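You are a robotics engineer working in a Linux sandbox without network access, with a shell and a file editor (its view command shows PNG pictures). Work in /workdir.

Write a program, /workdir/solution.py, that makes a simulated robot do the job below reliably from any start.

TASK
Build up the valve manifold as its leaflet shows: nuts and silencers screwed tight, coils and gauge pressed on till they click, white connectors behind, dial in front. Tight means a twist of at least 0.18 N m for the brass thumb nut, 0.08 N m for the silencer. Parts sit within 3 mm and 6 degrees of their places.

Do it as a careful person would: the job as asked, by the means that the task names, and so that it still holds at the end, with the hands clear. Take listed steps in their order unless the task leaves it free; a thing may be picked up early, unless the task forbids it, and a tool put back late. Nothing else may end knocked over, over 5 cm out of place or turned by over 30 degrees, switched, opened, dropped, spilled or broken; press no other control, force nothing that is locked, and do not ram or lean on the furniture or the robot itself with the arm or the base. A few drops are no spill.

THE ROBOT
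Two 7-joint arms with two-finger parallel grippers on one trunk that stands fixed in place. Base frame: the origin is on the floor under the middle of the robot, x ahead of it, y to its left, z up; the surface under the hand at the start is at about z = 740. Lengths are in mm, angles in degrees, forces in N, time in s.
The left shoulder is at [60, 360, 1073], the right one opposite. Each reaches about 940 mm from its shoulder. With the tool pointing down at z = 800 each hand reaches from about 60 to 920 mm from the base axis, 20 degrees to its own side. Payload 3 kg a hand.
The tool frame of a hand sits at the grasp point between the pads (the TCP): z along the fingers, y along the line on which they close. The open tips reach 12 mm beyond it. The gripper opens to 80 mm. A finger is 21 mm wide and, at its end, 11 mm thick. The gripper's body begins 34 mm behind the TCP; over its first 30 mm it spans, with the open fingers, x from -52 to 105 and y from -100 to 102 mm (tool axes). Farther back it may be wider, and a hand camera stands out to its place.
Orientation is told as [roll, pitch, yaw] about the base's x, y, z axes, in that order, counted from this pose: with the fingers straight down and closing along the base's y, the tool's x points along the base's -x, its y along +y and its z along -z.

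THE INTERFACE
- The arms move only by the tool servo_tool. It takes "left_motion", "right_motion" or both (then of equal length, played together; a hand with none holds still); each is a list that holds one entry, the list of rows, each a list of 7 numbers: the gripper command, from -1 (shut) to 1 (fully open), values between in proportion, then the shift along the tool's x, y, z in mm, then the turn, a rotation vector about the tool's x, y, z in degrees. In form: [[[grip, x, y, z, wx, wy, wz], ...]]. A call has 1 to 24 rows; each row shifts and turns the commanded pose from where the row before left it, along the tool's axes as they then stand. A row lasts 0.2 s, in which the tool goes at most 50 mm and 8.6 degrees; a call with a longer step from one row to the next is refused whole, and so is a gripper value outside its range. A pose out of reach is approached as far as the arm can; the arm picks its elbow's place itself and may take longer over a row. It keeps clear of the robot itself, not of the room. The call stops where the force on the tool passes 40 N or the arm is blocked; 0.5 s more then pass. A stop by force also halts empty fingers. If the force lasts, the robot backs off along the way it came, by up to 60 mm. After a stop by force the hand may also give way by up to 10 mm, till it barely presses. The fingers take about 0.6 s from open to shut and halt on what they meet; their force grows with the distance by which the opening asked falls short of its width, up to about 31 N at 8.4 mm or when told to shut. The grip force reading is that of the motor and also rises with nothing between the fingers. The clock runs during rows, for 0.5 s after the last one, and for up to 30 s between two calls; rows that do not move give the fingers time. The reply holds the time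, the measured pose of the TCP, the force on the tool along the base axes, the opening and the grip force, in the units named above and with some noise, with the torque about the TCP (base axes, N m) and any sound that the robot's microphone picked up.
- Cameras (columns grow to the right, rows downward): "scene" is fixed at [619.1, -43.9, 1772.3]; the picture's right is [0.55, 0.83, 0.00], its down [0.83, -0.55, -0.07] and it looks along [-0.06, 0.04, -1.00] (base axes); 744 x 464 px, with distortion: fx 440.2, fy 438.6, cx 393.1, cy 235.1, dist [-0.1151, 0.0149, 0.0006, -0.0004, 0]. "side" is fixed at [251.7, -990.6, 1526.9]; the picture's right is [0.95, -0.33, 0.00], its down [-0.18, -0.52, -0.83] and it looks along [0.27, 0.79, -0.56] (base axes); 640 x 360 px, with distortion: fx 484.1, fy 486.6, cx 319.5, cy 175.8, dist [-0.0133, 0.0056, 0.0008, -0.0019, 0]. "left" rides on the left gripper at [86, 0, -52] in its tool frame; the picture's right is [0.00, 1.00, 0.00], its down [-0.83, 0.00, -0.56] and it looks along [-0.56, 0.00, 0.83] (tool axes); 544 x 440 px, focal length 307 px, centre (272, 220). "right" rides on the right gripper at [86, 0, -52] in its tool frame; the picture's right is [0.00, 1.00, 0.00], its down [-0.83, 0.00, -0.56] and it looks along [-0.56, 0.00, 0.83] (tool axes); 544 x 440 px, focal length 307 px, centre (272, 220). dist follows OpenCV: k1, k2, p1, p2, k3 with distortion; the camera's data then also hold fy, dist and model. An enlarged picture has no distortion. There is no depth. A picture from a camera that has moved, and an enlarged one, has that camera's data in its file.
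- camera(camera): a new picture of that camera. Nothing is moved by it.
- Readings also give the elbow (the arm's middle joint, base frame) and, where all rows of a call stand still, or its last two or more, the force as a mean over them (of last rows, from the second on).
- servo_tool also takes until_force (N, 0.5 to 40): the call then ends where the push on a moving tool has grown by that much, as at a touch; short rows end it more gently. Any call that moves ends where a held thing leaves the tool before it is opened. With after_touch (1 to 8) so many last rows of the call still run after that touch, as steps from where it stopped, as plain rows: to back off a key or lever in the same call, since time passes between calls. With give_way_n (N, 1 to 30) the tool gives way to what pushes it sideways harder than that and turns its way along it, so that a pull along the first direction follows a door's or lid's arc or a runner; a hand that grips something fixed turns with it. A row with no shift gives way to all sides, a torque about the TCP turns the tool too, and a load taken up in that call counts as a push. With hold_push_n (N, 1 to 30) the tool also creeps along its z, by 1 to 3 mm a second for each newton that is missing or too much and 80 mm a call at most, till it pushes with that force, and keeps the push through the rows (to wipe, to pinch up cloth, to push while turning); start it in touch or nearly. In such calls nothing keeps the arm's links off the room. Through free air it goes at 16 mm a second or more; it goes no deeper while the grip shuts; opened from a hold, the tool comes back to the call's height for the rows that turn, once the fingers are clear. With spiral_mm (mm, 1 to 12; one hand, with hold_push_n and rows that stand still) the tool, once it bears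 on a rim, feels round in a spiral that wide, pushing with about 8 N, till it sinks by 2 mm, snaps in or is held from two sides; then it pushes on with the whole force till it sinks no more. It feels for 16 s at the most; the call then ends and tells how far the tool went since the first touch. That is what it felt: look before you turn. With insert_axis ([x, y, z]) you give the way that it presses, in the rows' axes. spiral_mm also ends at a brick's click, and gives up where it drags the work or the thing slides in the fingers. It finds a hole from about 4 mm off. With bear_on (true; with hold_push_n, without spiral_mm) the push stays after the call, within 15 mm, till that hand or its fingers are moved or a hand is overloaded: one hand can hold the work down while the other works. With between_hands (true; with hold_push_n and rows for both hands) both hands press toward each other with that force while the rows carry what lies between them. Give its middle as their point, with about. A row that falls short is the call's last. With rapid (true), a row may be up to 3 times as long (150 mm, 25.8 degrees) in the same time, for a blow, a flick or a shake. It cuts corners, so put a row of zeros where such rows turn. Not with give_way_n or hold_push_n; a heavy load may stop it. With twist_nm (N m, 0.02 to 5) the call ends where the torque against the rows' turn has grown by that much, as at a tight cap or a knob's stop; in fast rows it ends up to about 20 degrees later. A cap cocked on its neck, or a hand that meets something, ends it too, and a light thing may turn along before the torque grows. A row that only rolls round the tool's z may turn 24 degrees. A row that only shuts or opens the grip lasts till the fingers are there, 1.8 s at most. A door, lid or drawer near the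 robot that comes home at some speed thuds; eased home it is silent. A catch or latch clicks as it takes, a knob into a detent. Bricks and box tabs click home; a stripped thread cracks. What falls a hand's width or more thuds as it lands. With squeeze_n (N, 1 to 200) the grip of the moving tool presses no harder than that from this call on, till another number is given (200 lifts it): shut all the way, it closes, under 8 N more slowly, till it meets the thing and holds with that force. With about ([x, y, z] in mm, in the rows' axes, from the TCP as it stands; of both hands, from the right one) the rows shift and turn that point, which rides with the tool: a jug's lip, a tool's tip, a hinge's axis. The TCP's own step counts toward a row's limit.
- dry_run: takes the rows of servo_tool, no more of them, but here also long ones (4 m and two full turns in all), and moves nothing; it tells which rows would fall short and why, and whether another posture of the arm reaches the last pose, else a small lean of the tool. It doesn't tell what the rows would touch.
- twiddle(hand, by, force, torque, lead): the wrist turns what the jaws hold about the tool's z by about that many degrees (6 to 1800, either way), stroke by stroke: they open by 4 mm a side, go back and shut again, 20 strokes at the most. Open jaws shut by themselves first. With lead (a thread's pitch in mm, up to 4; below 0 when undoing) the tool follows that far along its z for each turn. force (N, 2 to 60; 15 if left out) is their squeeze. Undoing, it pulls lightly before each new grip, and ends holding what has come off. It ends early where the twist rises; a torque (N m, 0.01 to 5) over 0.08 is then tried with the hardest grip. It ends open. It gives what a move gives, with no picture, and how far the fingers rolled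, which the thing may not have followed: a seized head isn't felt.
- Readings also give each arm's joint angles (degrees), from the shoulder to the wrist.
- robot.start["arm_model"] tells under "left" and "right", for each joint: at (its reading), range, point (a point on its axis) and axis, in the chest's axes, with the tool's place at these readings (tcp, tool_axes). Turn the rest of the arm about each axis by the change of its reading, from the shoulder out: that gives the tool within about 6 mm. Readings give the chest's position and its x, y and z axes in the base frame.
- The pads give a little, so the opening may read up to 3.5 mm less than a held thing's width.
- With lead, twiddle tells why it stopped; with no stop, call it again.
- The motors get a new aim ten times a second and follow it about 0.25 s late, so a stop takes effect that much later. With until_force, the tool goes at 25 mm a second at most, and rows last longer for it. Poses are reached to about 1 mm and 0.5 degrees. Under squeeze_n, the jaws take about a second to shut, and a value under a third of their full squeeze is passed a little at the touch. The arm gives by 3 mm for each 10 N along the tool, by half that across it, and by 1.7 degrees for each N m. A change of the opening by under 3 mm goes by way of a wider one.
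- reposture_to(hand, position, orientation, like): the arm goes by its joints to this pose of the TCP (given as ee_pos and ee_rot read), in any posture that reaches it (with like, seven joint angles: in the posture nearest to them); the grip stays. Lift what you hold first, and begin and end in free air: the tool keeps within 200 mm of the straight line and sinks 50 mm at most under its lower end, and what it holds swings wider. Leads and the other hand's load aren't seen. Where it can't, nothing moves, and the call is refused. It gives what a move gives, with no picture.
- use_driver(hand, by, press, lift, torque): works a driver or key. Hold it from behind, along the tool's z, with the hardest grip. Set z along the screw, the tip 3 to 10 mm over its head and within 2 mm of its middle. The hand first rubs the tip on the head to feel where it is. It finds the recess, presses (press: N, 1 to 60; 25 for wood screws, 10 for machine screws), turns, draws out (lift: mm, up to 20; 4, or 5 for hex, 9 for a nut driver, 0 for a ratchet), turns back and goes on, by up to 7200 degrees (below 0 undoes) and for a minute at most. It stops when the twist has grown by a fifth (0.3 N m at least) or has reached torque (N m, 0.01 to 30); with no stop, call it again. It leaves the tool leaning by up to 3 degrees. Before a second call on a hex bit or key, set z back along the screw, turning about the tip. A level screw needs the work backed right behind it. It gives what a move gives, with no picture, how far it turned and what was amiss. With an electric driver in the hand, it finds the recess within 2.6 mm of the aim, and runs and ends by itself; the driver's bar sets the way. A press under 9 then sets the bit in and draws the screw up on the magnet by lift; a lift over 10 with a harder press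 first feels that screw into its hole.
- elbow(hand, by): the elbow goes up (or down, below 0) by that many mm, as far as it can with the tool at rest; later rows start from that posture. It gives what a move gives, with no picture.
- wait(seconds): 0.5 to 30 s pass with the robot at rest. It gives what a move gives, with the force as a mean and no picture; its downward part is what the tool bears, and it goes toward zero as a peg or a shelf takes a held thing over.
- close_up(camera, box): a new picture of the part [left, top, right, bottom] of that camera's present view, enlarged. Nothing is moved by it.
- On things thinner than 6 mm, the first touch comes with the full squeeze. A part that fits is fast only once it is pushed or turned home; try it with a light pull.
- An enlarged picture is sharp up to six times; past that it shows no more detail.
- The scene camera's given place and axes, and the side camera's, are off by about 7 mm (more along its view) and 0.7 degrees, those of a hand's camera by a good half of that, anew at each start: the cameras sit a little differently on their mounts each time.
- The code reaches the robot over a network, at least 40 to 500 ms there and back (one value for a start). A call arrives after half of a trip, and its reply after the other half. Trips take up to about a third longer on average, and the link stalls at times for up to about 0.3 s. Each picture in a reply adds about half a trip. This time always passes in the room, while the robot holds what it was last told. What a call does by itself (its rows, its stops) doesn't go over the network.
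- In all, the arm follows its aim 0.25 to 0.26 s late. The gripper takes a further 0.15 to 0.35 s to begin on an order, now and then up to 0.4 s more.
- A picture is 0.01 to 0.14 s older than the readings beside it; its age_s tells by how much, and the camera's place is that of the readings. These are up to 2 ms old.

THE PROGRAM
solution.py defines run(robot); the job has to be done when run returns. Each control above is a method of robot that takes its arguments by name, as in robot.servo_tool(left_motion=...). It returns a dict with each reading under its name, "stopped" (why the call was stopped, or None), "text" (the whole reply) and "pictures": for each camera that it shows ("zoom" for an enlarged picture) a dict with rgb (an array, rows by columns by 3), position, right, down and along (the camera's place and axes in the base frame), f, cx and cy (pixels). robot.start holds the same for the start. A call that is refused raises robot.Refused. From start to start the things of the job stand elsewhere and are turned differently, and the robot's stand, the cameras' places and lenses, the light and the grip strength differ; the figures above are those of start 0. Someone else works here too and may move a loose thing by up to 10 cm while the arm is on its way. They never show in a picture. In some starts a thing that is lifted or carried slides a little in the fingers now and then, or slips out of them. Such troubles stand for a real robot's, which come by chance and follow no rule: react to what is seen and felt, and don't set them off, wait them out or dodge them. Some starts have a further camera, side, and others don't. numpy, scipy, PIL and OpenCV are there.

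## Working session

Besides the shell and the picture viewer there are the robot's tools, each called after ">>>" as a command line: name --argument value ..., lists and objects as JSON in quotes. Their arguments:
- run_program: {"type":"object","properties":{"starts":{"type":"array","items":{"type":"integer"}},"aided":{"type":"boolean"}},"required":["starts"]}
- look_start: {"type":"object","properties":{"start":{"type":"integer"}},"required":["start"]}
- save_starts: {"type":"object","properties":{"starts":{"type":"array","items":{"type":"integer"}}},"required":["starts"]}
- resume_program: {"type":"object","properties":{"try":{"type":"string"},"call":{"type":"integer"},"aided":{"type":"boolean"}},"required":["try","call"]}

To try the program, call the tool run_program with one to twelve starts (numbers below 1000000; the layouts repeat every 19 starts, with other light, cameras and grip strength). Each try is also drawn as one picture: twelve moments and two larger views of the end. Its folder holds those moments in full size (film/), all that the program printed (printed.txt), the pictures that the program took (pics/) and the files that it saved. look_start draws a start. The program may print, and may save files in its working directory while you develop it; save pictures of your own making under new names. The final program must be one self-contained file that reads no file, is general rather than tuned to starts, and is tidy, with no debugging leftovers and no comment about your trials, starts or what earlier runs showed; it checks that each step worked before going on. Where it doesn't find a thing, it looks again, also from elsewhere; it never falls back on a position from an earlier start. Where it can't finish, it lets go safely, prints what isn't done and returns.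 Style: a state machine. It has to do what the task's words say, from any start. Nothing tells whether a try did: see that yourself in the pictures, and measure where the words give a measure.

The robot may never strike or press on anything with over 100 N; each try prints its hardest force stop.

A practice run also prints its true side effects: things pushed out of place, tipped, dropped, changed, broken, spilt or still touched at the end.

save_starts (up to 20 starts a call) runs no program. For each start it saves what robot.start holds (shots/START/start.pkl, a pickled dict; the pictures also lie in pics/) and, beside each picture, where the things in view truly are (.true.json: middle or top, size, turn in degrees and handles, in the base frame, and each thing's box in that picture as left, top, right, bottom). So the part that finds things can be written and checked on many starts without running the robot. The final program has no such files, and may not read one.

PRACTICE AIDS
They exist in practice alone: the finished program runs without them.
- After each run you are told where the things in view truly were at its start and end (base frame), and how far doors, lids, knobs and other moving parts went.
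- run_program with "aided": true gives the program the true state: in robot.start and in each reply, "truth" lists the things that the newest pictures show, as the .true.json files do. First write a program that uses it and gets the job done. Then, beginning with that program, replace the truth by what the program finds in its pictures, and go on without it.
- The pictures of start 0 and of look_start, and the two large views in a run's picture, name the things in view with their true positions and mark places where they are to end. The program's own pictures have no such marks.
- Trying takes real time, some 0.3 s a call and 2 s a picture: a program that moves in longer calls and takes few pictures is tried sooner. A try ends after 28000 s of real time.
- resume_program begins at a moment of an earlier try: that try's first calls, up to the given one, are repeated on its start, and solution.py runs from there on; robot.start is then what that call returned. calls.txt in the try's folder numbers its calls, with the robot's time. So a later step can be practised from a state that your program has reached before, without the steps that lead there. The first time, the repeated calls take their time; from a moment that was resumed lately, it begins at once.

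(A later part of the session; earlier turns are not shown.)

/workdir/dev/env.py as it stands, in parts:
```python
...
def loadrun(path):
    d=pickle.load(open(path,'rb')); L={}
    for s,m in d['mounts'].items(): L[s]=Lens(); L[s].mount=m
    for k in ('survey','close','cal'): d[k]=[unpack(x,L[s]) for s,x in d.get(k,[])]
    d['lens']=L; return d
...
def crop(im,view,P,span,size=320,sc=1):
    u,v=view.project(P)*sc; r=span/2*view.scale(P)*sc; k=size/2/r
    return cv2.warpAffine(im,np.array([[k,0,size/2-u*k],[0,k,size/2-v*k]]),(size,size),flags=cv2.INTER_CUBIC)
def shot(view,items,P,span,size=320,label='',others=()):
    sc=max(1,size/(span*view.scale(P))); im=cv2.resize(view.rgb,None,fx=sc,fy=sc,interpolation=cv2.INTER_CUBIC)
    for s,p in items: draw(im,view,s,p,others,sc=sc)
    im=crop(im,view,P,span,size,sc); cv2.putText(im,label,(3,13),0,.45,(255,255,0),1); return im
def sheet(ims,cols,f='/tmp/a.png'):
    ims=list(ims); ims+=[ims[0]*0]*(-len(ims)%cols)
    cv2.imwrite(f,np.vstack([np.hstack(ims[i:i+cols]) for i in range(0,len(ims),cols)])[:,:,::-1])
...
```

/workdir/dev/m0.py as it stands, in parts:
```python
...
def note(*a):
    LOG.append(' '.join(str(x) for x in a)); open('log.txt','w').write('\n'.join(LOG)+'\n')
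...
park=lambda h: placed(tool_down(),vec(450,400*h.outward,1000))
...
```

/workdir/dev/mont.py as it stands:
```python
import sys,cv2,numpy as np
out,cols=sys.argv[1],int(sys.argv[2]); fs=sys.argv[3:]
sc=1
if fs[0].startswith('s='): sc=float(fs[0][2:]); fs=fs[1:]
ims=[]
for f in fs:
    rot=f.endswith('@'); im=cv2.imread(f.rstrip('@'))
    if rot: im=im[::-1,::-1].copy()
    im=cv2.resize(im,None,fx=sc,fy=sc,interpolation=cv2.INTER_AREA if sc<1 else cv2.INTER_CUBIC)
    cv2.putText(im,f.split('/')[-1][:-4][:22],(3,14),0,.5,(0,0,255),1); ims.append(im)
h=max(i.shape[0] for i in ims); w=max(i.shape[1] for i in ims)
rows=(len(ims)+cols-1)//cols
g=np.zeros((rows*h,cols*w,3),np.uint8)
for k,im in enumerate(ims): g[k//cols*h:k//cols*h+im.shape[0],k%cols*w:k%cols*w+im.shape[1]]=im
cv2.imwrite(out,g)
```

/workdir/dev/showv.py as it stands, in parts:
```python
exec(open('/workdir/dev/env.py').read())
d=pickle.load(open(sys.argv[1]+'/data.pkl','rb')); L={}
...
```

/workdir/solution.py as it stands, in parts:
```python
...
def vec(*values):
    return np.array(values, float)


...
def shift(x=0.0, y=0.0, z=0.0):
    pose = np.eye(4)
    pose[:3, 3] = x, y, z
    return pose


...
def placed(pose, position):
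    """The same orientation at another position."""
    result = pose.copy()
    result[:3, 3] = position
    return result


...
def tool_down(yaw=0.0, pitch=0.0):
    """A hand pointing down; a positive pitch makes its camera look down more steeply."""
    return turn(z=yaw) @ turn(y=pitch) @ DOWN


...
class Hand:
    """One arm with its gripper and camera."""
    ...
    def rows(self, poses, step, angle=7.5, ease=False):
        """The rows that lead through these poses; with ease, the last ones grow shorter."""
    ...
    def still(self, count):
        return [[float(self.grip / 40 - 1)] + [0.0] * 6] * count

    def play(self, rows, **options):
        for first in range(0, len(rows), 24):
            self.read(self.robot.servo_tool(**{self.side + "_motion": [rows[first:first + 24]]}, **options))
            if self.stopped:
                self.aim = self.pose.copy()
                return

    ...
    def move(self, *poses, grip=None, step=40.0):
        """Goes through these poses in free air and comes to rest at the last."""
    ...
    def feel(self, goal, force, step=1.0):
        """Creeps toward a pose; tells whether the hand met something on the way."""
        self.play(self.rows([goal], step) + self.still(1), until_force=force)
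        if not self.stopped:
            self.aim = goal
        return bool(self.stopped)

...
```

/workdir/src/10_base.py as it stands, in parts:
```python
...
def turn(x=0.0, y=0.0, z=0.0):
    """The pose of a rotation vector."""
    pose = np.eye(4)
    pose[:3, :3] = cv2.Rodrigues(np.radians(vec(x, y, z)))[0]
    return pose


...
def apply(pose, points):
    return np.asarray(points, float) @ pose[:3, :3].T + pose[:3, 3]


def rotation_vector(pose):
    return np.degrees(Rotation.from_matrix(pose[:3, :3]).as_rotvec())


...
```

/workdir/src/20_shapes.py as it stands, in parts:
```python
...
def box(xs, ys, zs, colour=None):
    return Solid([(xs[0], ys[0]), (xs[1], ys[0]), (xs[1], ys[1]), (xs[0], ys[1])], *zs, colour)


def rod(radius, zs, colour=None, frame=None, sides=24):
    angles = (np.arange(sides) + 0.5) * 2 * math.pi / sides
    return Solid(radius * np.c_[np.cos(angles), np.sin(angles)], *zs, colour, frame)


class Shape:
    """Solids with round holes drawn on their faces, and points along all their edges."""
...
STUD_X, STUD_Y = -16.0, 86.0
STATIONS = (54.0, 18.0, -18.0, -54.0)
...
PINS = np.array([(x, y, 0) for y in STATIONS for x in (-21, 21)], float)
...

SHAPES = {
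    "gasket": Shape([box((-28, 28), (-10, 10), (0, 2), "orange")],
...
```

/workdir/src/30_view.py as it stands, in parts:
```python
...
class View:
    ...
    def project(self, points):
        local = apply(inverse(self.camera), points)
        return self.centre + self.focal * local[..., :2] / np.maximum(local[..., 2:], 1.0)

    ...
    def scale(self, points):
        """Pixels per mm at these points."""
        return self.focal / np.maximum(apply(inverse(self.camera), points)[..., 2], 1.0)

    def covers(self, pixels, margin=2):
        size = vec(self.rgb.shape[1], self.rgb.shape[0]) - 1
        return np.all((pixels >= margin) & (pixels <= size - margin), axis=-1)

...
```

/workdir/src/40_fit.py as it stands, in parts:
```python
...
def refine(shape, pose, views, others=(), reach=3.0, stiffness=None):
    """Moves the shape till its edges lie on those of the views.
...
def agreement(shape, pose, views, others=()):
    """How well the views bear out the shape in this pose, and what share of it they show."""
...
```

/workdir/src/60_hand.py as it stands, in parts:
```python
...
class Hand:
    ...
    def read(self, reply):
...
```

View /tmp/a.png

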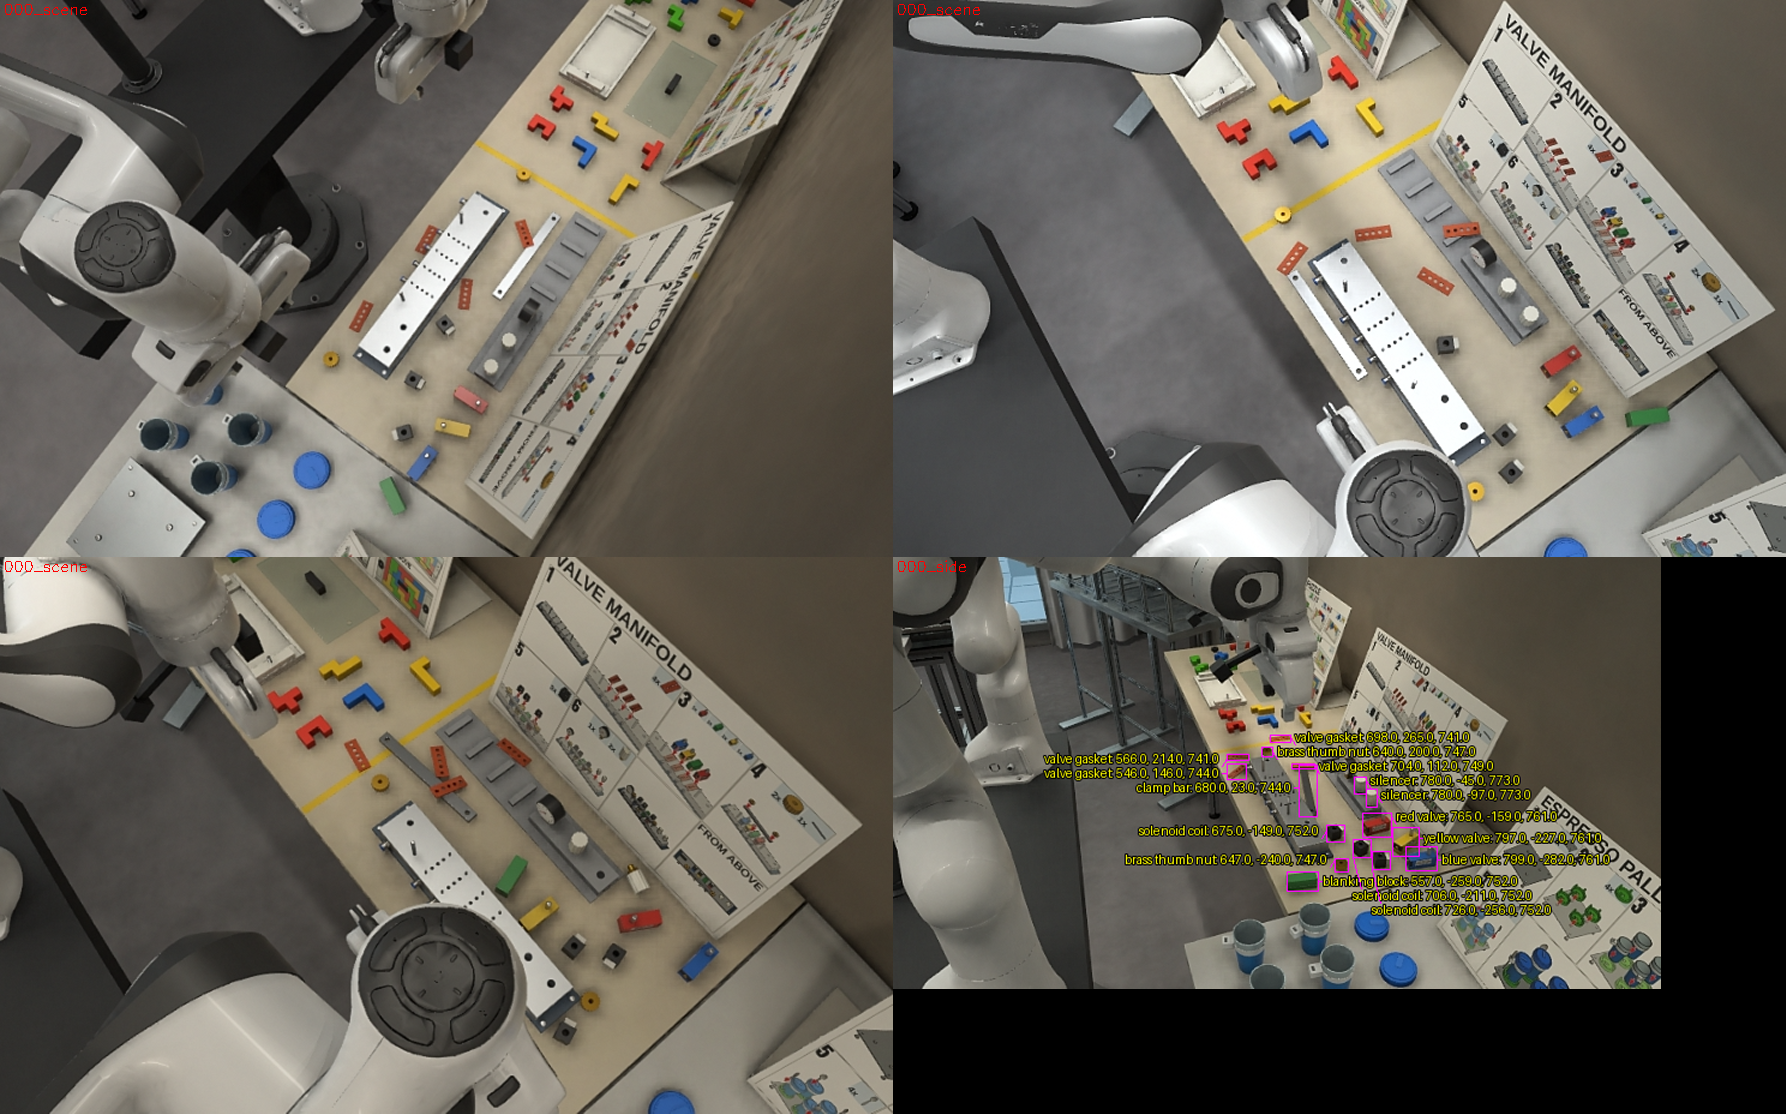

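```bash
cd /workdir; cat > dev/m3.py <<'E'
def run(robot):
    h=Hand(robot,'right'); F=shift(610.05,2,772)
    h.move(placed(tool_down(),vec(615,-150,860)),grip=0)
    for pitch in (0,10,20,35,-10,-20):
        o=tool_down(0,pitch); h.move(placed(o,vec(615,-145,795)))
        h.feel(placed(o,vec(615,-145,775)),2,.7); note('pitch',pitch,round(h.pose[2,3]-772,2),h.force)
        h.move(placed(o,vec(615,-145,800)))
    h.move(placed(tool_down(),vec(620,-215,800)))
    for depth in (1.5,4,8,12,18,24):
        z=772-depth+12
        h.move(placed(tool_down(),vec(620,-216,z)))
        h.feel(placed(tool_down(),vec(620,-192,z)),2,.7); note('depth',round(772+12-h.pose[2,3],1),'back',round(-189-h.pose[1,3],2),h.opening,h.force)
        h.move(placed(tool_down(),vec(620,-216,z)))
    h.move(placed(tool_down(),vec(620,-216,830)),placed(tool_down(-90),vec(620,-216,830)))
    for depth in (1.5,4,10):
        z=772-depth+12
        h.move(placed(tool_down(-90),vec(615,-208,z)))
        h.feel(placed(tool_down(-90),vec(615,-190,z)),2,.7); note('depth',round(772+12-h.pose[2,3],1),'side',round(-189-h.pose[1,3],2),h.opening,h.force)
        h.move(placed(tool_down(-90),vec(615,-208,z)))
    # small steps
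    p=placed(tool_down(),vec(610,-60,850)); h.move(placed(tool_down(-90),vec(615,-208,850)),p)
    for d in ([0,0,0],[0,0,0],[.3,0,0],[.3,0,0],[.3,0,0],[.3,0,0],[-.3,0,0],[-.3,0,0],[-.3,0,0],[-.3,0,0],[0,.3,0],[0,.3,0],[0,.3,0],[0,-.3,0],[0,-.3,0],[0,-.3,0],[0,0,-3],[0,0,-3],[0,0,-3],[0,0,0],[0,0,0]):
        p=shift(*d)@p; h.play(h.rows([p],4)+h.still(1)); h.aim=p; note('step',d,h.pose[:3,3]-p[:3,3])
E
cat src/*.py dev/m0.py dev/m3.py > solution.py; python -c "import solution"
```

```text
(no output)
```

>>> run_program --starts '[0]'

```text
start 0: the program ran to its end; ended at 135 s after 70 calls; force stops 0; side effects: none; picture: runs/012_start0/film.png
truly, at the start (base frame, mm): valve gasket middle [546.0, 146.0, 744.0], turned -58.0 degrees; valve gasket middle [698.0, 265.0, 741.0], turned 84.0 degrees; valve gasket middle [566.0, 214.0, 741.0], turned 75.0 degrees; valve gasket middle [704.0, 112.0, 749.0], turned 69.0 degrees; blue valve middle [799.0, -282.0, 761.0], turned -97.0 degrees; yellow valve middle [797.0, -227.0, 761.0], turned -69.0 degrees; red valve middle [765.0, -159.0, 761.0], turned -88.0 degrees; blanking block middle [557.0, -259.0, 752.0], turned -101.0 degrees; clamp bar middle [680.0, 23.0, 744.0], turned 75.0 degrees; solenoid coil middle [675.0, -149.0, 752.0], turned -84.0 degrees; solenoid coil middle [706.0, -211.0, 752.0], turned -71.0 degrees; solenoid coil middle [726.0, -256.0, 752.0], turned -103.0 degrees; brass thumb nut middle [640.0, 200.0, 747.0], turned -79.0 degrees; silencer middle [780.0, -45.0, 773.0], turned 0.0 degrees; brass thumb nut middle [647.0, -240.0, 747.0], turned 33.0 degrees; silencer middle [780.0, -97.0, 773.0], turned 0.0 degrees
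truly, at the end (base frame, mm): valve gasket middle [546.0, 146.0, 744.0], turned -58.0 degrees; valve gasket middle [698.0, 265.0, 741.0], turned 84.0 degrees; valve gasket middle [566.0, 214.0, 741.0], turned 75.0 degrees; valve gasket middle [704.0, 112.0, 749.0], turned 69.0 degrees; blue valve middle [799.0, -282.0, 761.0], turned -97.0 degrees; yellow valve middle [797.0, -227.0, 761.0], turned -69.0 degrees; red valve middle [765.0, -159.0, 761.0], turned -88.0 degrees; blanking block middle [557.0, -259.0, 752.0], turned -101.0 degrees; clamp bar middle [680.0, 23.0, 744.0], turned 75.0 degrees; solenoid coil middle [675.0, -149.0, 752.0], turned -84.0 degrees; solenoid coil middle [706.0, -211.0, 752.0], turned -71.0 degrees; solenoid coil middle [726.0, -256.0, 752.0], turned -103.0 degrees; brass thumb nut middle [640.0, 200.0, 747.0], turned -79.0 degrees; silencer middle [780.0, -45.0, 773.0], turned 0.0 degrees; brass thumb nut middle [647.0, -240.0, 747.0], turned 33.0 degrees; silencer middle [780.0, -97.0, 773.0], turned 0.0 degrees
```

```bash
cd /workdir; cat runs/012_start0/log.txt
```

```text
pitch 0 18.7 [ 0.  -0.2 -0.3]
pitch 10 13.8 [-0.1  0.   0. ]
pitch 20 15.0 [-0.6  0.2  0.6]
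pitch 35 15.8 [-0.3  1.   0.2]
pitch -10 23.0 [-0.2  0.6  0. ]
pitch -20 26.1 [1.1 1.6 0.5]
depth 1.7 back 11.1 0.0 [-0.3 -0.7  0.3]
depth 3.8 back 11.5 0.0 [-0.4 -0.5  0. ]
depth 8.2 back 11.1 0.0 [-0.3 -0.5  0.7]
depth 11.6 back 11.4 0.0 [-0.2 -0.3  0.6]
depth 17.9 back 21.9 0.0 [-0.2 -0.3 -0.2]
depth 24.4 back 21.9 0.0 [-0.4  0.7 -0.2]
depth 1.2 side 11.7 0.0 [-0.5 -0.9 -0.6]
depth 5.0 side 11.6 0.0 [ 0.6 -0.3  0.7]
depth 9.2 side 11.5 0.0 [ 0.3 -0.5  0.4]
step [0, 0, 0] [-0.1 -0.3 -0.6]
step [0, 0, 0] [-0.1 -0.3 -0.6]
step [0.3, 0, 0] [ 0.2  0.5 -0.6]
step [0.3, 0, 0] [-0.1  0.5 -0.6]
step [0.3, 0, 0] [ 0.1  0.3 -0.6]
step [0.3, 0, 0] [ 0.4 -0.1 -0.6]
step [-0.3, 0, 0] [ 0.   0.4 -0.5]
step [-0.3, 0, 0] [ 0.4  0.3 -0.5]
step [-0.3, 0, 0] [ 0.3 -0.4 -0.6]
step [-0.3, 0, 0] [ 0.6 -0.3 -0.6]
step [0, 0.3, 0] [ 0.6 -0.6 -0.6]
step [0, 0.3, 0] [ 0.2  0.1 -0.4]
step [0, 0.3, 0] [ 0.2 -0.2 -0.3]
step [0, -0.3, 0] [ 0.2  0.1 -0.4]
step [0, -0.3, 0] [ 0.2  0.4 -0.4]
step [0, -0.3, 0] [ 0.2  0.7 -0.4]
step [0, 0, -3] [ 0.2  0.6 -0.2]
step [0, 0, -3] [0.2 0.6 0.1]
step [0, 0, -3] [ 0.1  0.5 -0.3]
step [0, 0, 0] [ 0.2  0.5 -0.2]
step [0, 0, 0] [ 0.2  0.5 -0.3]
```

```bash
cd /workdir; grep -E "insert|PLACED|grip|inhand" runs/011_start0/log.txt | cut -c1-200; cat > /tmp/t.py <<'E'
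exec(open('/workdir/dev/env.py').read())
d=loadrun('runs/008_start1/data.pkl'); F=d['frame']; ims=[]
for v in d['cal']+d['survey']:
    for y in (86,-86):
        P=apply(F,[(-16,y,z) for z in range(0,61,5)]); uv=v.project(P)
        if v.covers(uv).all() and np.linalg.norm(uv[0]-uv[-1])*1/v.scale(P[0])>30:
            sc=4; im=cv2.resize(v.rgb,None,fx=sc,fy=sc,interpolation=cv2.INTER_CUBIC)
            for z,(a,b) in zip(range(0,61,5),(uv+.5)*sc): cv2.circle(im,(int(a),int(b)),2,(255,0,0) if z!=45 else (0,255,0),-1)
            im=crop(im,v,P[6],75,300,sc); cv2.putText(im,str(y),(3,14),0,.5,(255,255,0),1); ims.append(im)
sheet(ims[:10],5)
E
python /tmp/t.py
```

```text
g18 grip 18.5 30.7 [0.  0.9 0.4] [-0.52  0.41  0.19] r[0.01 0.02 0.05] []
g18 inhand [ 0.52  0.   11.82] r[  0.07 179.98  -0.01] -> [ 0.53 -0.03  0.65] r[-2.32 -0.39  0.05] (0.5591255535207412, 0.7364864864864865)
g18 insert True [ 0.72 -0.57  0.23] r[-0.09 -0.02  0.19] [ 0.4 -0.1 -0.6] []
g18 PLACED [ 0.55 17.42  0.03] r[0.84 0.23 0.08] (0.6440970425077934, 1.0)
g54 grip 18.9 31.0 [ 0.1 -0.3  0.4] [-0.26  0.05 -0.48] r[ 0.1  -0.23 -0.1 ] []
g54 inhand [ 0.31  0.   12.48] r[   0.16 -179.77    0.16] -> [ 0.77 -0.03  1.22] r[-2.4  -0.28  0.01] (0.6313281738535466, 0.7297297297297297)
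g54 insert False [ 0.25  0.45 -0.64] r[0.1  0.03 0.24] [0.3 0.4 3.1] []
g54 PLACED [-0.22 54.36  0.  ] r[0.72 0.23 0.19] (0.6155681460114458, 1.0)
g-18 grip 19.0 31.0 [ 1.   0.9 -0.3] [ 0.27  0.59 -2.32] r[-0.02  0.09 -0.16] []
g-18 inhand [-0.29  0.   12.32] r[ -0.25 179.91   0.04] -> [ 0.85 -0.11  0.78] r[-6.81 -0.32  0.  ] (0.620687687197484, 0.7432432432432432)
g-18 insert True [0.38 0.03 6.22] r[-0.12  0.21  0.08] [ 0.5 -0.2  0.9] []
g-18 PLACED [  0.27 -18.41   0.2 ] r[ 0.83  0.22 -0.07] (0.646174618409648, 1.0)
```

View /tmp/a.png

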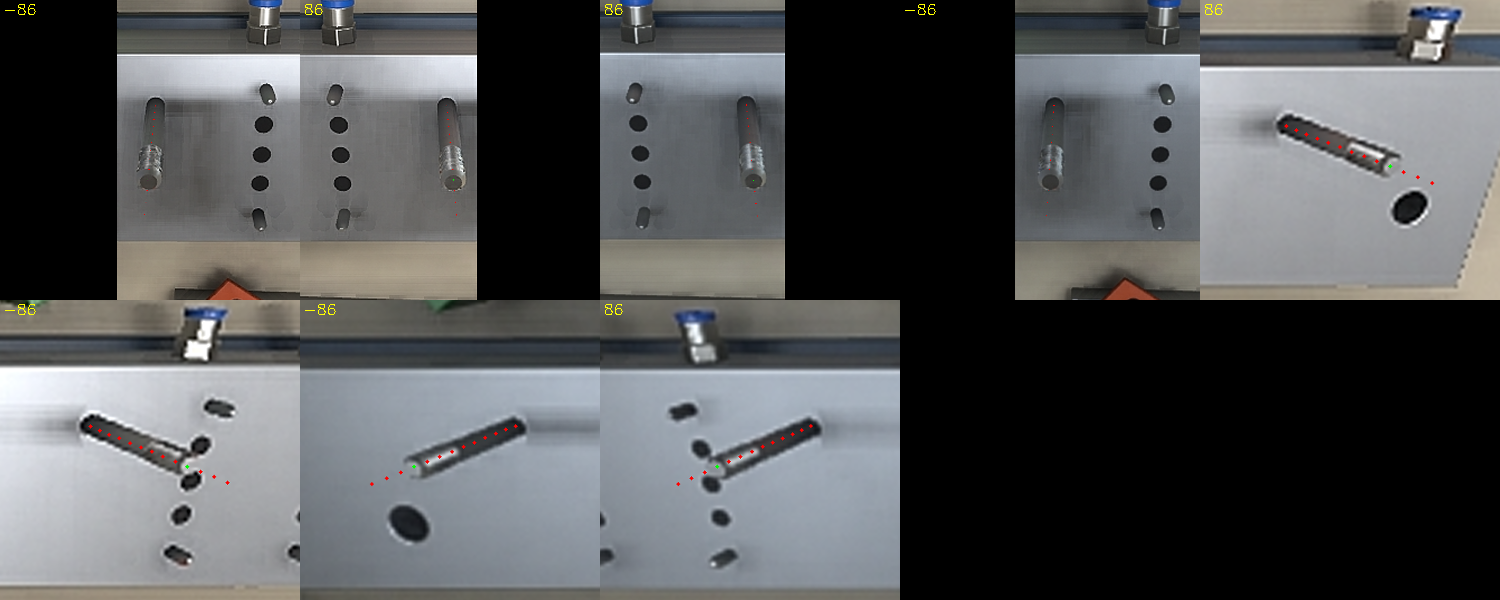

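```bash
cd /workdir; cat > dev/m3.py <<'E'
def run(robot):
    side='right' if robot.start['right_ee_pos'][0]<537 and robot.start['right_ee_pos'][0]>536 else 'left'
    h=Hand(robot,side); o=Hand(robot,'left' if side=='right' else 'right'); o.move(park(o))
    S=vec(594.05,-84 if side=='right' else 88,817)
    for grip,pts in ((0,[(21,61),(10,61),(0,61),(-10,61),(21,75),(21,90),(21,45),(21,32),(0,32),(0,20),(0,90),(21,-61),(0,-61),(-21,-61),(0,-90),(16,10),(16,20),(20,0),(28,0),(40,0),(60,0),(-28,0),(-21,61)]),(40,[(21,61),(0,61),(0,40),(0,50),(0,0),(16,0),(21,-61),(21,81)])):
        out=[]
        for x,y in pts:
            P=placed(tool_down(),S+vec(x,-y,0))
            h.move(placed(h.aim,(*h.aim[:2,3],max(h.aim[2,3],840))),shift(z=23)@P,shift(z=14)@P,grip=grip)
            t=h.feel(shift(z=-31.5)@P,2,3); out.append(f'({x},{y}):{S[2]-h.pose[2,3]:.1f}' if t else f'({x},{y}):-')
        note(side,grip,*out)
E
cat src/*.py dev/m0.py dev/m3.py > solution.py; python -c "import solution"
```

```text
(no output)
```

>>> run_program --starts '[0,1]'

```text
start 0: the program ran to its end; ended at 192 s after 63 calls; force stops 0; side effects: none; picture: runs/013_start0/film.png
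truly, at the start (base frame, mm): valve gasket middle [546.0, 146.0, 744.0], turned -58.0 degrees; valve gasket middle [698.0, 265.0, 741.0], turned 84.0 degrees; valve gasket middle [566.0, 214.0, 741.0], turned 75.0 degrees; valve gasket middle [704.0, 112.0, 749.0], turned 69.0 degrees; blue valve middle [799.0, -282.0, 761.0], turned -97.0 degrees; yellow valve middle [797.0, -227.0, 761.0], turned -69.0 degrees; red valve middle [765.0, -159.0, 761.0], turned -88.0 degrees; blanking block middle [557.0, -259.0, 752.0], turned -101.0 degrees; clamp bar middle [680.0, 23.0, 744.0], turned 75.0 degrees; solenoid coil middle [675.0, -149.0, 752.0], turned -84.0 degrees; solenoid coil middle [706.0, -211.0, 752.0], turned -71.0 degrees; solenoid coil middle [726.0, -256.0, 752.0], turned -103.0 degrees; brass thumb nut middle [640.0, 200.0, 747.0], turned -79.0 degrees; silencer middle [780.0, -45.0, 773.0], turned 0.0 degrees; brass thumb nut middle [647.0, -240.0, 747.0], turned 33.0 degrees; silencer middle [780.0, -97.0, 773.0], turned 0.0 degrees
truly, at the end (base frame, mm): valve gasket middle [546.0, 146.0, 744.0], turned -58.0 degrees; valve gasket middle [698.0, 265.0, 741.0], turned 84.0 degrees; valve gasket middle [566.0, 214.0, 741.0], turned 75.0 degrees; valve gasket middle [704.0, 112.0, 749.0], turned 69.0 degrees; blue valve middle [799.0, -282.0, 761.0], turned -97.0 degrees; yellow valve middle [797.0, -227.0, 761.0], turned -69.0 degrees; red valve middle [765.0, -159.0, 761.0], turned -88.0 degrees; blanking block middle [557.0, -259.0, 752.0], turned -101.0 degrees; clamp bar middle [680.0, 23.0, 744.0], turned 75.0 degrees; solenoid coil middle [675.0, -149.0, 752.0], turned -84.0 degrees; solenoid coil middle [706.0, -211.0, 752.0], turned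 -71.0 degrees; solenoid coil middle [726.0, -256.0, 752.0], turned -103.0 degrees; brass thumb nut middle [640.0, 200.0, 747.0], turned -79.0 degrees; silencer middle [780.0, -45.0, 773.0], turned 0.0 degrees; brass thumb nut middle [647.0, -240.0, 747.0], turned 33.0 degrees; silencer middle [780.0, -97.0, 773.0], turned 0.0 degrees

start 1: the program ran to its end; ended at 201 s after 63 calls; force stops 1, the hardest at 40 N; side effects: none; picture: runs/013_start1/film.png
truly, at the start (base frame, mm): valve gasket middle [536.0, 88.0, 741.0], turned -37.0 degrees; valve gasket middle [715.0, 249.0, 741.0], turned 101.0 degrees; valve gasket middle [687.0, 160.0, 741.0], turned 45.0 degrees; valve gasket middle [703.0, -68.0, 749.0], turned -128.0 degrees; blue valve middle [786.0, -262.0, 761.0], turned -99.0 degrees; yellow valve middle [775.0, -210.0, 761.0], turned -86.0 degrees; red valve middle [775.0, -165.0, 761.0], turned -92.0 degrees; blanking block middle [541.0, -85.0, 752.0], turned -147.0 degrees; clamp bar middle [699.0, 17.0, 744.0], turned -92.0 degrees; solenoid coil middle [703.0, -146.0, 752.0], turned -85.0 degrees; solenoid coil middle [674.0, -199.0, 752.0], turned -96.0 degrees; solenoid coil middle [656.0, -260.0, 752.0], turned -77.0 degrees; brass thumb nut middle [570.0, 200.0, 747.0], turned 63.0 degrees; silencer middle [780.0, -45.0, 773.0], turned 0.0 degrees; brass thumb nut middle [605.0, -264.0, 747.0], turned -15.0 degrees; silencer middle [776.0, -134.0, 758.0], turned 67.0 degrees
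truly, at the end (base frame, mm): valve gasket middle [536.0, 88.0, 741.0], turned -37.0 degrees; valve gasket middle [715.0, 249.0, 741.0], turned 101.0 degrees; valve gasket middle [687.0, 160.0, 741.0], turned 45.0 degrees; valve gasket middle [703.0, -68.0, 749.0], turned -128.0 degrees; blue valve middle [786.0, -262.0, 761.0], turned -99.0 degrees; yellow valve middle [775.0, -210.0, 761.0], turned -86.0 degrees; red valve middle [775.0, -165.0, 761.0], turned -92.0 degrees; blanking block middle [541.0, -85.0, 752.0], turned -147.0 degrees; clamp bar middle [699.0, 17.0, 744.0], turned -92.0 degrees; solenoid coil middle [703.0, -146.0, 752.0], turned -85.0 degrees; solenoid coil middle [674.0, -199.0, 752.0], turned -96.0 degrees; solenoid coil middle [656.0, -260.0, 752.0], turned -77.0 degrees; brass thumb nut middle [593.0, 247.0, 747.0], turned 67.0 degrees; silencer middle [780.0, -45.0, 773.0], turned 0.0 degrees; brass thumb nut middle [605.0, -264.0, 747.0], turned -15.0 degrees; silencer middle [776.0, -134.0, 758.0], turned 67.0 degrees
```

```bash
cd /workdir; cat runs/013_start*/log.txt
```

```text
right 0 (21,61):26.9 (10,61):23.4 (0,61):22.6 (-10,61):22.9 (21,75):30.2 (21,90):- (21,45):27.5 (21,32):- (0,32):26.9 (0,20):3.1 (0,90):- (21,-61):- (0,-61):23.5 (-21,-61):- (0,-90):28.4 (16,10):- (16,20):- (20,0):- (28,0):- (40,0):- (60,0):- (-28,0):- (-21,61):25.9
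right 40 (21,61):27.1 (0,61):22.7 (0,40):3.3 (0,50):22.1 (0,0):23.4 (16,0):- (21,-61):- (21,81):-
left 0 (21,61):- (10,61):- (0,61):23.3 (-10,61):23.6 (21,75):- (21,90):- (21,45):- (21,32):- (0,32):23.5 (0,20):3.2 (0,90):27.7 (21,-61):26.9 (0,-61):22.9 (-21,-61):25.6 (0,-90):- (16,10):- (16,20):- (20,0):- (28,0):- (40,0):- (60,0):- (-28,0):- (-21,61):-
left 40 (21,61):- (0,61):23.6 (0,40):3.3 (0,50):26.0 (0,0):24.2 (16,0):- (21,-61):26.8 (21,81):-
```

```bash
cd /workdir; ls runs/006_start0/pics | grep png | tail -12; ls runs/013_start0/film; python dev/mont.py /tmp/a.png 3 $(ls runs/006_start0/pics/*.png | tail -6)
```

```text
111_zoom.png
115_zoom.png
118_zoom.png
122_zoom.png
125_zoom.png
129_zoom.png
137_zoom.png
139_zoom.png
143_zoom.png
145_zoom.png
149_zoom.png
152_zoom.png
00_0s.png
01_13s.png
02_30s.png
03_43s.png
04_61s.png
05_76s.png
06_94s.png
07_107s.png
08_128s.png
09_147s.png
10_179s.png
11_192s.png
```

View /tmp/a.png

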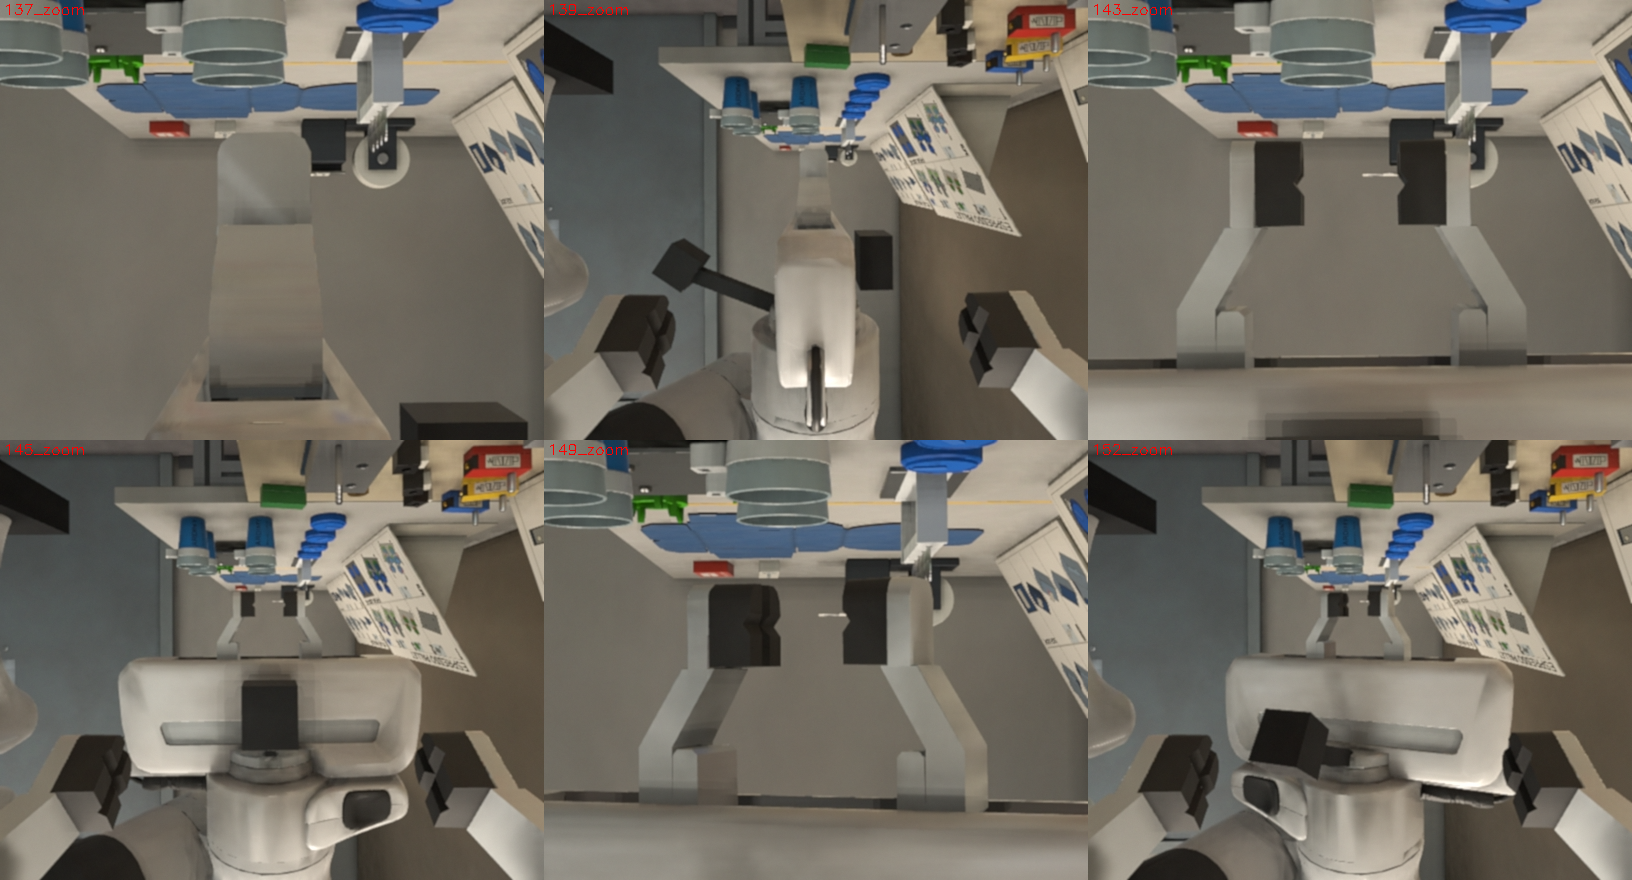

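```bash
cd /workdir; cat > dev/m3.py <<'E'
def run(robot):
    side='right' if robot.start['right_ee_pos'][0]<537 and robot.start['right_ee_pos'][0]>536 else 'left'
    h=Hand(robot,side); o=Hand(robot,'left' if side=='right' else 'right'); o.move(park(o))
    S=vec(594.05,-84 if side=='right' else 88,817)
    for yaw,pts in ((90,[(0,45),(0,60),(0,75),(0,90),(0,100),(0,108),(25,55),(35,55),(45,55),(0,-65),(0,-80),(0,-95),(20,-65),(30,-65)]),(-90,[(0,-45),(0,-60),(0,-75),(0,-90),(0,-100),(0,-108),(25,-55),(35,-55),(45,-55),(0,65),(0,80),(0,95),(20,65),(30,65)])):
        out=[]
        for x,y in pts:
            O=tool_down(yaw); P=placed(O,S-apply(O,(x,y,0)))
            try: h.move(placed(h.aim,(*h.aim[:2,3],max(h.aim[2,3],840))),shift(z=23)@P,shift(z=0)@P,grip=0)
            except Trouble as e: out.append('X'); continue
            t=h.feel(shift(z=-41)@P,2,3); out.append(f'({x},{y}):{S[2]-h.pose[2,3]:.1f}' if t else f'({x},{y}):-')
        note(side,yaw,*out)
E
cat src/*.py dev/m0.py dev/m3.py > solution.py; python -c "import solution"
```

```text
(no output)
```

>>> run_program --starts '[0,19]'

```text
start 0: the program ran to its end; ended at 160 s after 58 calls; force stops 0; side effects: none; picture: runs/014_start0/film.png
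truly, at the start (base frame, mm): valve gasket middle [546.0, 146.0, 744.0], turned -58.0 degrees; valve gasket middle [698.0, 265.0, 741.0], turned 84.0 degrees; valve gasket middle [566.0, 214.0, 741.0], turned 75.0 degrees; valve gasket middle [704.0, 112.0, 749.0], turned 69.0 degrees; blue valve middle [799.0, -282.0, 761.0], turned -97.0 degrees; yellow valve middle [797.0, -227.0, 761.0], turned -69.0 degrees; red valve middle [765.0, -159.0, 761.0], turned -88.0 degrees; blanking block middle [557.0, -259.0, 752.0], turned -101.0 degrees; clamp bar middle [680.0, 23.0, 744.0], turned 75.0 degrees; solenoid coil middle [675.0, -149.0, 752.0], turned -84.0 degrees; solenoid coil middle [706.0, -211.0, 752.0], turned -71.0 degrees; solenoid coil middle [726.0, -256.0, 752.0], turned -103.0 degrees; brass thumb nut middle [640.0, 200.0, 747.0], turned -79.0 degrees; silencer middle [780.0, -45.0, 773.0], turned 0.0 degrees; brass thumb nut middle [647.0, -240.0, 747.0], turned 33.0 degrees; silencer middle [780.0, -97.0, 773.0], turned 0.0 degrees
truly, at the end (base frame, mm): valve gasket middle [546.0, 146.0, 744.0], turned -58.0 degrees; valve gasket middle [698.0, 265.0, 741.0], turned 84.0 degrees; valve gasket middle [566.0, 214.0, 741.0], turned 75.0 degrees; valve gasket middle [704.0, 112.0, 749.0], turned 69.0 degrees; blue valve middle [799.0, -282.0, 761.0], turned -97.0 degrees; yellow valve middle [797.0, -227.0, 761.0], turned -69.0 degrees; red valve middle [765.0, -159.0, 761.0], turned -88.0 degrees; blanking block middle [557.0, -259.0, 752.0], turned -101.0 degrees; clamp bar middle [680.0, 23.0, 744.0], turned 75.0 degrees; solenoid coil middle [675.0, -149.0, 752.0], turned -84.0 degrees; solenoid coil middle [706.0, -211.0, 752.0], turned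 -71.0 degrees; solenoid coil middle [726.0, -256.0, 752.0], turned -103.0 degrees; brass thumb nut middle [640.0, 200.0, 747.0], turned -79.0 degrees; silencer middle [780.0, -45.0, 773.0], turned 0.0 degrees; brass thumb nut middle [647.0, -240.0, 747.0], turned 33.0 degrees; silencer middle [780.0, -97.0, 773.0], turned 0.0 degrees

start 19: the program ran to its end; ended at 164 s after 58 calls; force stops 0; side effects: none; picture: runs/014_start19/film.png
truly, at the start (base frame, mm): valve gasket middle [546.0, 146.0, 744.0], turned -58.0 degrees; valve gasket middle [698.0, 265.0, 741.0], turned 84.0 degrees; valve gasket middle [566.0, 214.0, 741.0], turned 75.0 degrees; valve gasket middle [704.0, 112.0, 749.0], turned 69.0 degrees; blue valve middle [799.0, -282.0, 761.0], turned -97.0 degrees; yellow valve middle [797.0, -227.0, 761.0], turned -69.0 degrees; red valve middle [765.0, -159.0, 761.0], turned -88.0 degrees; blanking block middle [557.0, -259.0, 752.0], turned -101.0 degrees; clamp bar middle [680.0, 23.0, 744.0], turned 75.0 degrees; solenoid coil middle [675.0, -149.0, 752.0], turned -84.0 degrees; solenoid coil middle [706.0, -211.0, 752.0], turned -71.0 degrees; solenoid coil middle [726.0, -256.0, 752.0], turned -103.0 degrees; brass thumb nut middle [640.0, 200.0, 747.0], turned -79.0 degrees; silencer middle [780.0, -45.0, 773.0], turned 0.0 degrees; brass thumb nut middle [647.0, -240.0, 747.0], turned 33.0 degrees; silencer middle [780.0, -97.0, 773.0], turned 0.0 degrees
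truly, at the end (base frame, mm): valve gasket middle [546.0, 146.0, 744.0], turned -58.0 degrees; valve gasket middle [698.0, 265.0, 741.0], turned 84.0 degrees; valve gasket middle [566.0, 214.0, 741.0], turned 75.0 degrees; valve gasket middle [704.0, 112.0, 749.0], turned 69.0 degrees; blue valve middle [799.0, -282.0, 761.0], turned -97.0 degrees; yellow valve middle [797.0, -227.0, 761.0], turned -69.0 degrees; red valve middle [765.0, -159.0, 761.0], turned -88.0 degrees; blanking block middle [557.0, -259.0, 752.0], turned -101.0 degrees; clamp bar middle [680.0, 23.0, 744.0], turned 75.0 degrees; solenoid coil middle [675.0, -149.0, 752.0], turned -84.0 degrees; solenoid coil middle [706.0, -211.0, 752.0], turned -71.0 degrees; solenoid coil middle [726.0, -256.0, 752.0], turned -103.0 degrees; brass thumb nut middle [640.0, 200.0, 747.0], turned -79.0 degrees; silencer middle [780.0, -45.0, 773.0], turned 0.0 degrees; brass thumb nut middle [647.0, -240.0, 747.0], turned 33.0 degrees; silencer middle [780.0, -97.0, 773.0], turned 0.0 degrees
```

```bash
cd /workdir; cat runs/014_start*/log.txt
```

```text
right 90 (0,45):23.2 (0,60):22.5 (0,75):25.6 (0,90):33.3 (0,100):32.8 (0,108):- (25,55):28.6 (35,55):33.0 (45,55):32.9 (0,-65):30.0 (0,-80):33.4 (0,-95):33.1 (20,-65):32.9 (30,-65):33.3
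right -90 (0,-45):30.2 (0,-60):29.8 (0,-75):32.7 (0,-90):33.2 (0,-100):33.6 (0,-108):- (25,-55):32.8 (35,-55):33.0 (45,-55):33.0 (0,65):22.5 (0,80):27.2 (0,95):33.7 (20,65):26.4 (30,65):31.7
left 90 (0,45):30.0 (0,60):29.7 (0,75):32.6 (0,90):33.5 (0,100):33.4 (0,108):- (25,55):32.9 (35,55):32.9 (45,55):33.0 (0,-65):23.2 (0,-80):27.3 (0,-95):32.7 (20,-65):26.3 (30,-65):32.6
left -90 (0,-45):23.4 (0,-60):22.8 (0,-75):25.0 (0,-90):33.3 (0,-100):33.2 (0,-108):- (25,-55):28.0 (35,-55):33.1 (45,-55):32.9 (0,65):30.0 (0,80):32.7 (0,95):33.5 (20,65):33.2 (30,65):33.5
```

```bash
cd /workdir; cat > dev/m3.py <<'E'
def run(robot):
    side='right'
    h=Hand(robot,side); o=Hand(robot,'left'); o.move(park(o))
    S=vec(594.05,-84,817)
    for yaw,pts in ((0,[(-36,0),(-44,0),(-52,0),(-58,0),(-36,30),(-44,30),(-52,30),(-36,90),(-44,90),(-52,90)]),(180,[(36,0),(44,0),(52,0),(65,0),(80,0),(100,0),(112,0),(80,25),(44,30),(52,30),(60,30),(36,90),(44,90),(52,90)])):
        out=[]
        for x,y in pts:
            O=tool_down(yaw); P=placed(O,S-apply(O,(x,y,0)))
            try: h.move(placed(h.aim,(*h.aim[:2,3],max(h.aim[2,3],840))),shift(z=23)@P,shift(z=-10)@P,grip=0)
            except Trouble as e: out.append('X'); continue
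            t=h.feel(shift(z=-56)@P,2,3); out.append(f'({x},{y}):{S[2]-h.pose[2,3]:.1f}' if t else f'({x},{y}):-')
        note(side,yaw,*out)
E
cat src/*.py dev/m0.py dev/m3.py > solution.py; python -c "import solution"
```

```text
(no output)
```

>>> run_program --starts '[0]'

```text
start 0: the program ran to its end; ended at 153 s after 50 calls; force stops 0; side effects: none; picture: runs/015_start0/film.png
truly, at the start (base frame, mm): valve gasket middle [546.0, 146.0, 744.0], turned -58.0 degrees; valve gasket middle [698.0, 265.0, 741.0], turned 84.0 degrees; valve gasket middle [566.0, 214.0, 741.0], turned 75.0 degrees; valve gasket middle [704.0, 112.0, 749.0], turned 69.0 degrees; blue valve middle [799.0, -282.0, 761.0], turned -97.0 degrees; yellow valve middle [797.0, -227.0, 761.0], turned -69.0 degrees; red valve middle [765.0, -159.0, 761.0], turned -88.0 degrees; blanking block middle [557.0, -259.0, 752.0], turned -101.0 degrees; clamp bar middle [680.0, 23.0, 744.0], turned 75.0 degrees; solenoid coil middle [675.0, -149.0, 752.0], turned -84.0 degrees; solenoid coil middle [706.0, -211.0, 752.0], turned -71.0 degrees; solenoid coil middle [726.0, -256.0, 752.0], turned -103.0 degrees; brass thumb nut middle [640.0, 200.0, 747.0], turned -79.0 degrees; silencer middle [780.0, -45.0, 773.0], turned 0.0 degrees; brass thumb nut middle [647.0, -240.0, 747.0], turned 33.0 degrees; silencer middle [780.0, -97.0, 773.0], turned 0.0 degrees
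truly, at the end (base frame, mm): valve gasket middle [546.0, 146.0, 744.0], turned -58.0 degrees; valve gasket middle [698.0, 265.0, 741.0], turned 84.0 degrees; valve gasket middle [566.0, 214.0, 741.0], turned 75.0 degrees; valve gasket middle [704.0, 112.0, 749.0], turned 69.0 degrees; blue valve middle [799.0, -282.0, 761.0], turned -97.0 degrees; yellow valve middle [797.0, -227.0, 761.0], turned -69.0 degrees; red valve middle [765.0, -159.0, 761.0], turned -88.0 degrees; blanking block middle [557.0, -259.0, 752.0], turned -101.0 degrees; clamp bar middle [680.0, 23.0, 744.0], turned 75.0 degrees; solenoid coil middle [675.0, -149.0, 752.0], turned -84.0 degrees; solenoid coil middle [706.0, -211.0, 752.0], turned -71.0 degrees; solenoid coil middle [726.0, -256.0, 752.0], turned -103.0 degrees; brass thumb nut middle [640.0, 200.0, 747.0], turned -79.0 degrees; silencer middle [780.0, -45.0, 773.0], turned 0.0 degrees; brass thumb nut middle [647.0, -240.0, 747.0], turned 33.0 degrees; silencer middle [780.0, -97.0, 773.0], turned 0.0 degrees
```

```bash
cd /workdir; cat runs/015_start*/log.txt
```

```text
right 0 (-36,0):44.4 (-44,0):44.2 (-52,0):44.2 (-58,0):- (-36,30):41.2 (-44,30):50.4 (-52,30):- (-36,90):48.3 (-44,90):- (-52,90):-
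right 180 (36,0):- (44,0):- (52,0):- (65,0):- (80,0):57.8 (100,0):51.7 (112,0):- (80,25):- (44,30):51.9 (52,30):- (60,30):- (36,90):44.2 (44,90):- (52,90):-
```

```bash
cd /workdir; python - <<'E'
s=open('src/20_shapes.py').read()
i=s.index('SHAPES = {')
s=s[:i]+'''RACK_HOLES = np.array([(0, 60, 0), (0, 0, 0), (0, -52, 0)], float)
RACK_HEIGHT = 18.0

MANIFOLD = Shape(
    [box((-32, 32), (-191.5, 147.5), (-26, 0), "steel"), box((-36, 36), (-210, 165), (-32, -26), "black")]
    + [rod(3, (0, 45), "steel", shift(STUD_X, y), 8) for y in (-STUD_Y, STUD_Y)]
    + [rod(2, (0, 9), "steel", shift(*pin), 6) for pin in PINS]
    + [rod(6.5, (32, 47), "steel", shift(0, y, -13) @ turn(y=-90), 8) for y in STATIONS + (127,)], spacing=3)
RACK = Shape(
    [box((-20, 20), (-68, 80), (-15, 0), "steel"), box((-36, 32), (-69, 281), (-18, -15), "steel")]
    + [box((-24, 24), (y - 5, y + 5), (-15, -9), "steel") for y in (115, 165, 215, 265)], spacing=3)
LEAFLET = Shape([box((0, 60), (-275, 240), (0, 340), "white")], spacing=30)
LEAFLET_LEAN = 18.0

'''+s[i:]
open('src/20_shapes.py','w').write(s)
E
cat > /tmp/t.py <<'E'
exec(open('/workdir/dev/env.py').read())
d=loadrun('runs/008_start1/data.pkl'); F=d['frame']; V=d['survey']
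R=shift(780,-45,758); R2=refine(RACK,R,V,reach=4); print(R2[:3,3],rotation_vector(R2),agreement(RACK,R2,V))
ims=[shot(V[0],[(MANIFOLD,F)],apply(F,(0,-130,-10)),200,520),shot(V[4],[(MANIFOLD,F)],apply(F,(0,100,-10)),200,520),shot(V[3],[(MANIFOLD,F)],apply(F,(0,-130,-10)),200,520),
 shot(V[1],[(RACK,R)],apply(R,(0,0,0)),200,520),shot(V[5],[(RACK,R)],apply(R,(0,190,0)),200,520),shot(V[7],[(RACK,R)],apply(R,(0,190,0)),200,520)]
sheet(ims,3)
E
python /tmp/t.py
```

```text
[780.69 -44.98 758.08] [ 0.38 -0.36  0.05] (0.4067800512836743, 1.0)
```

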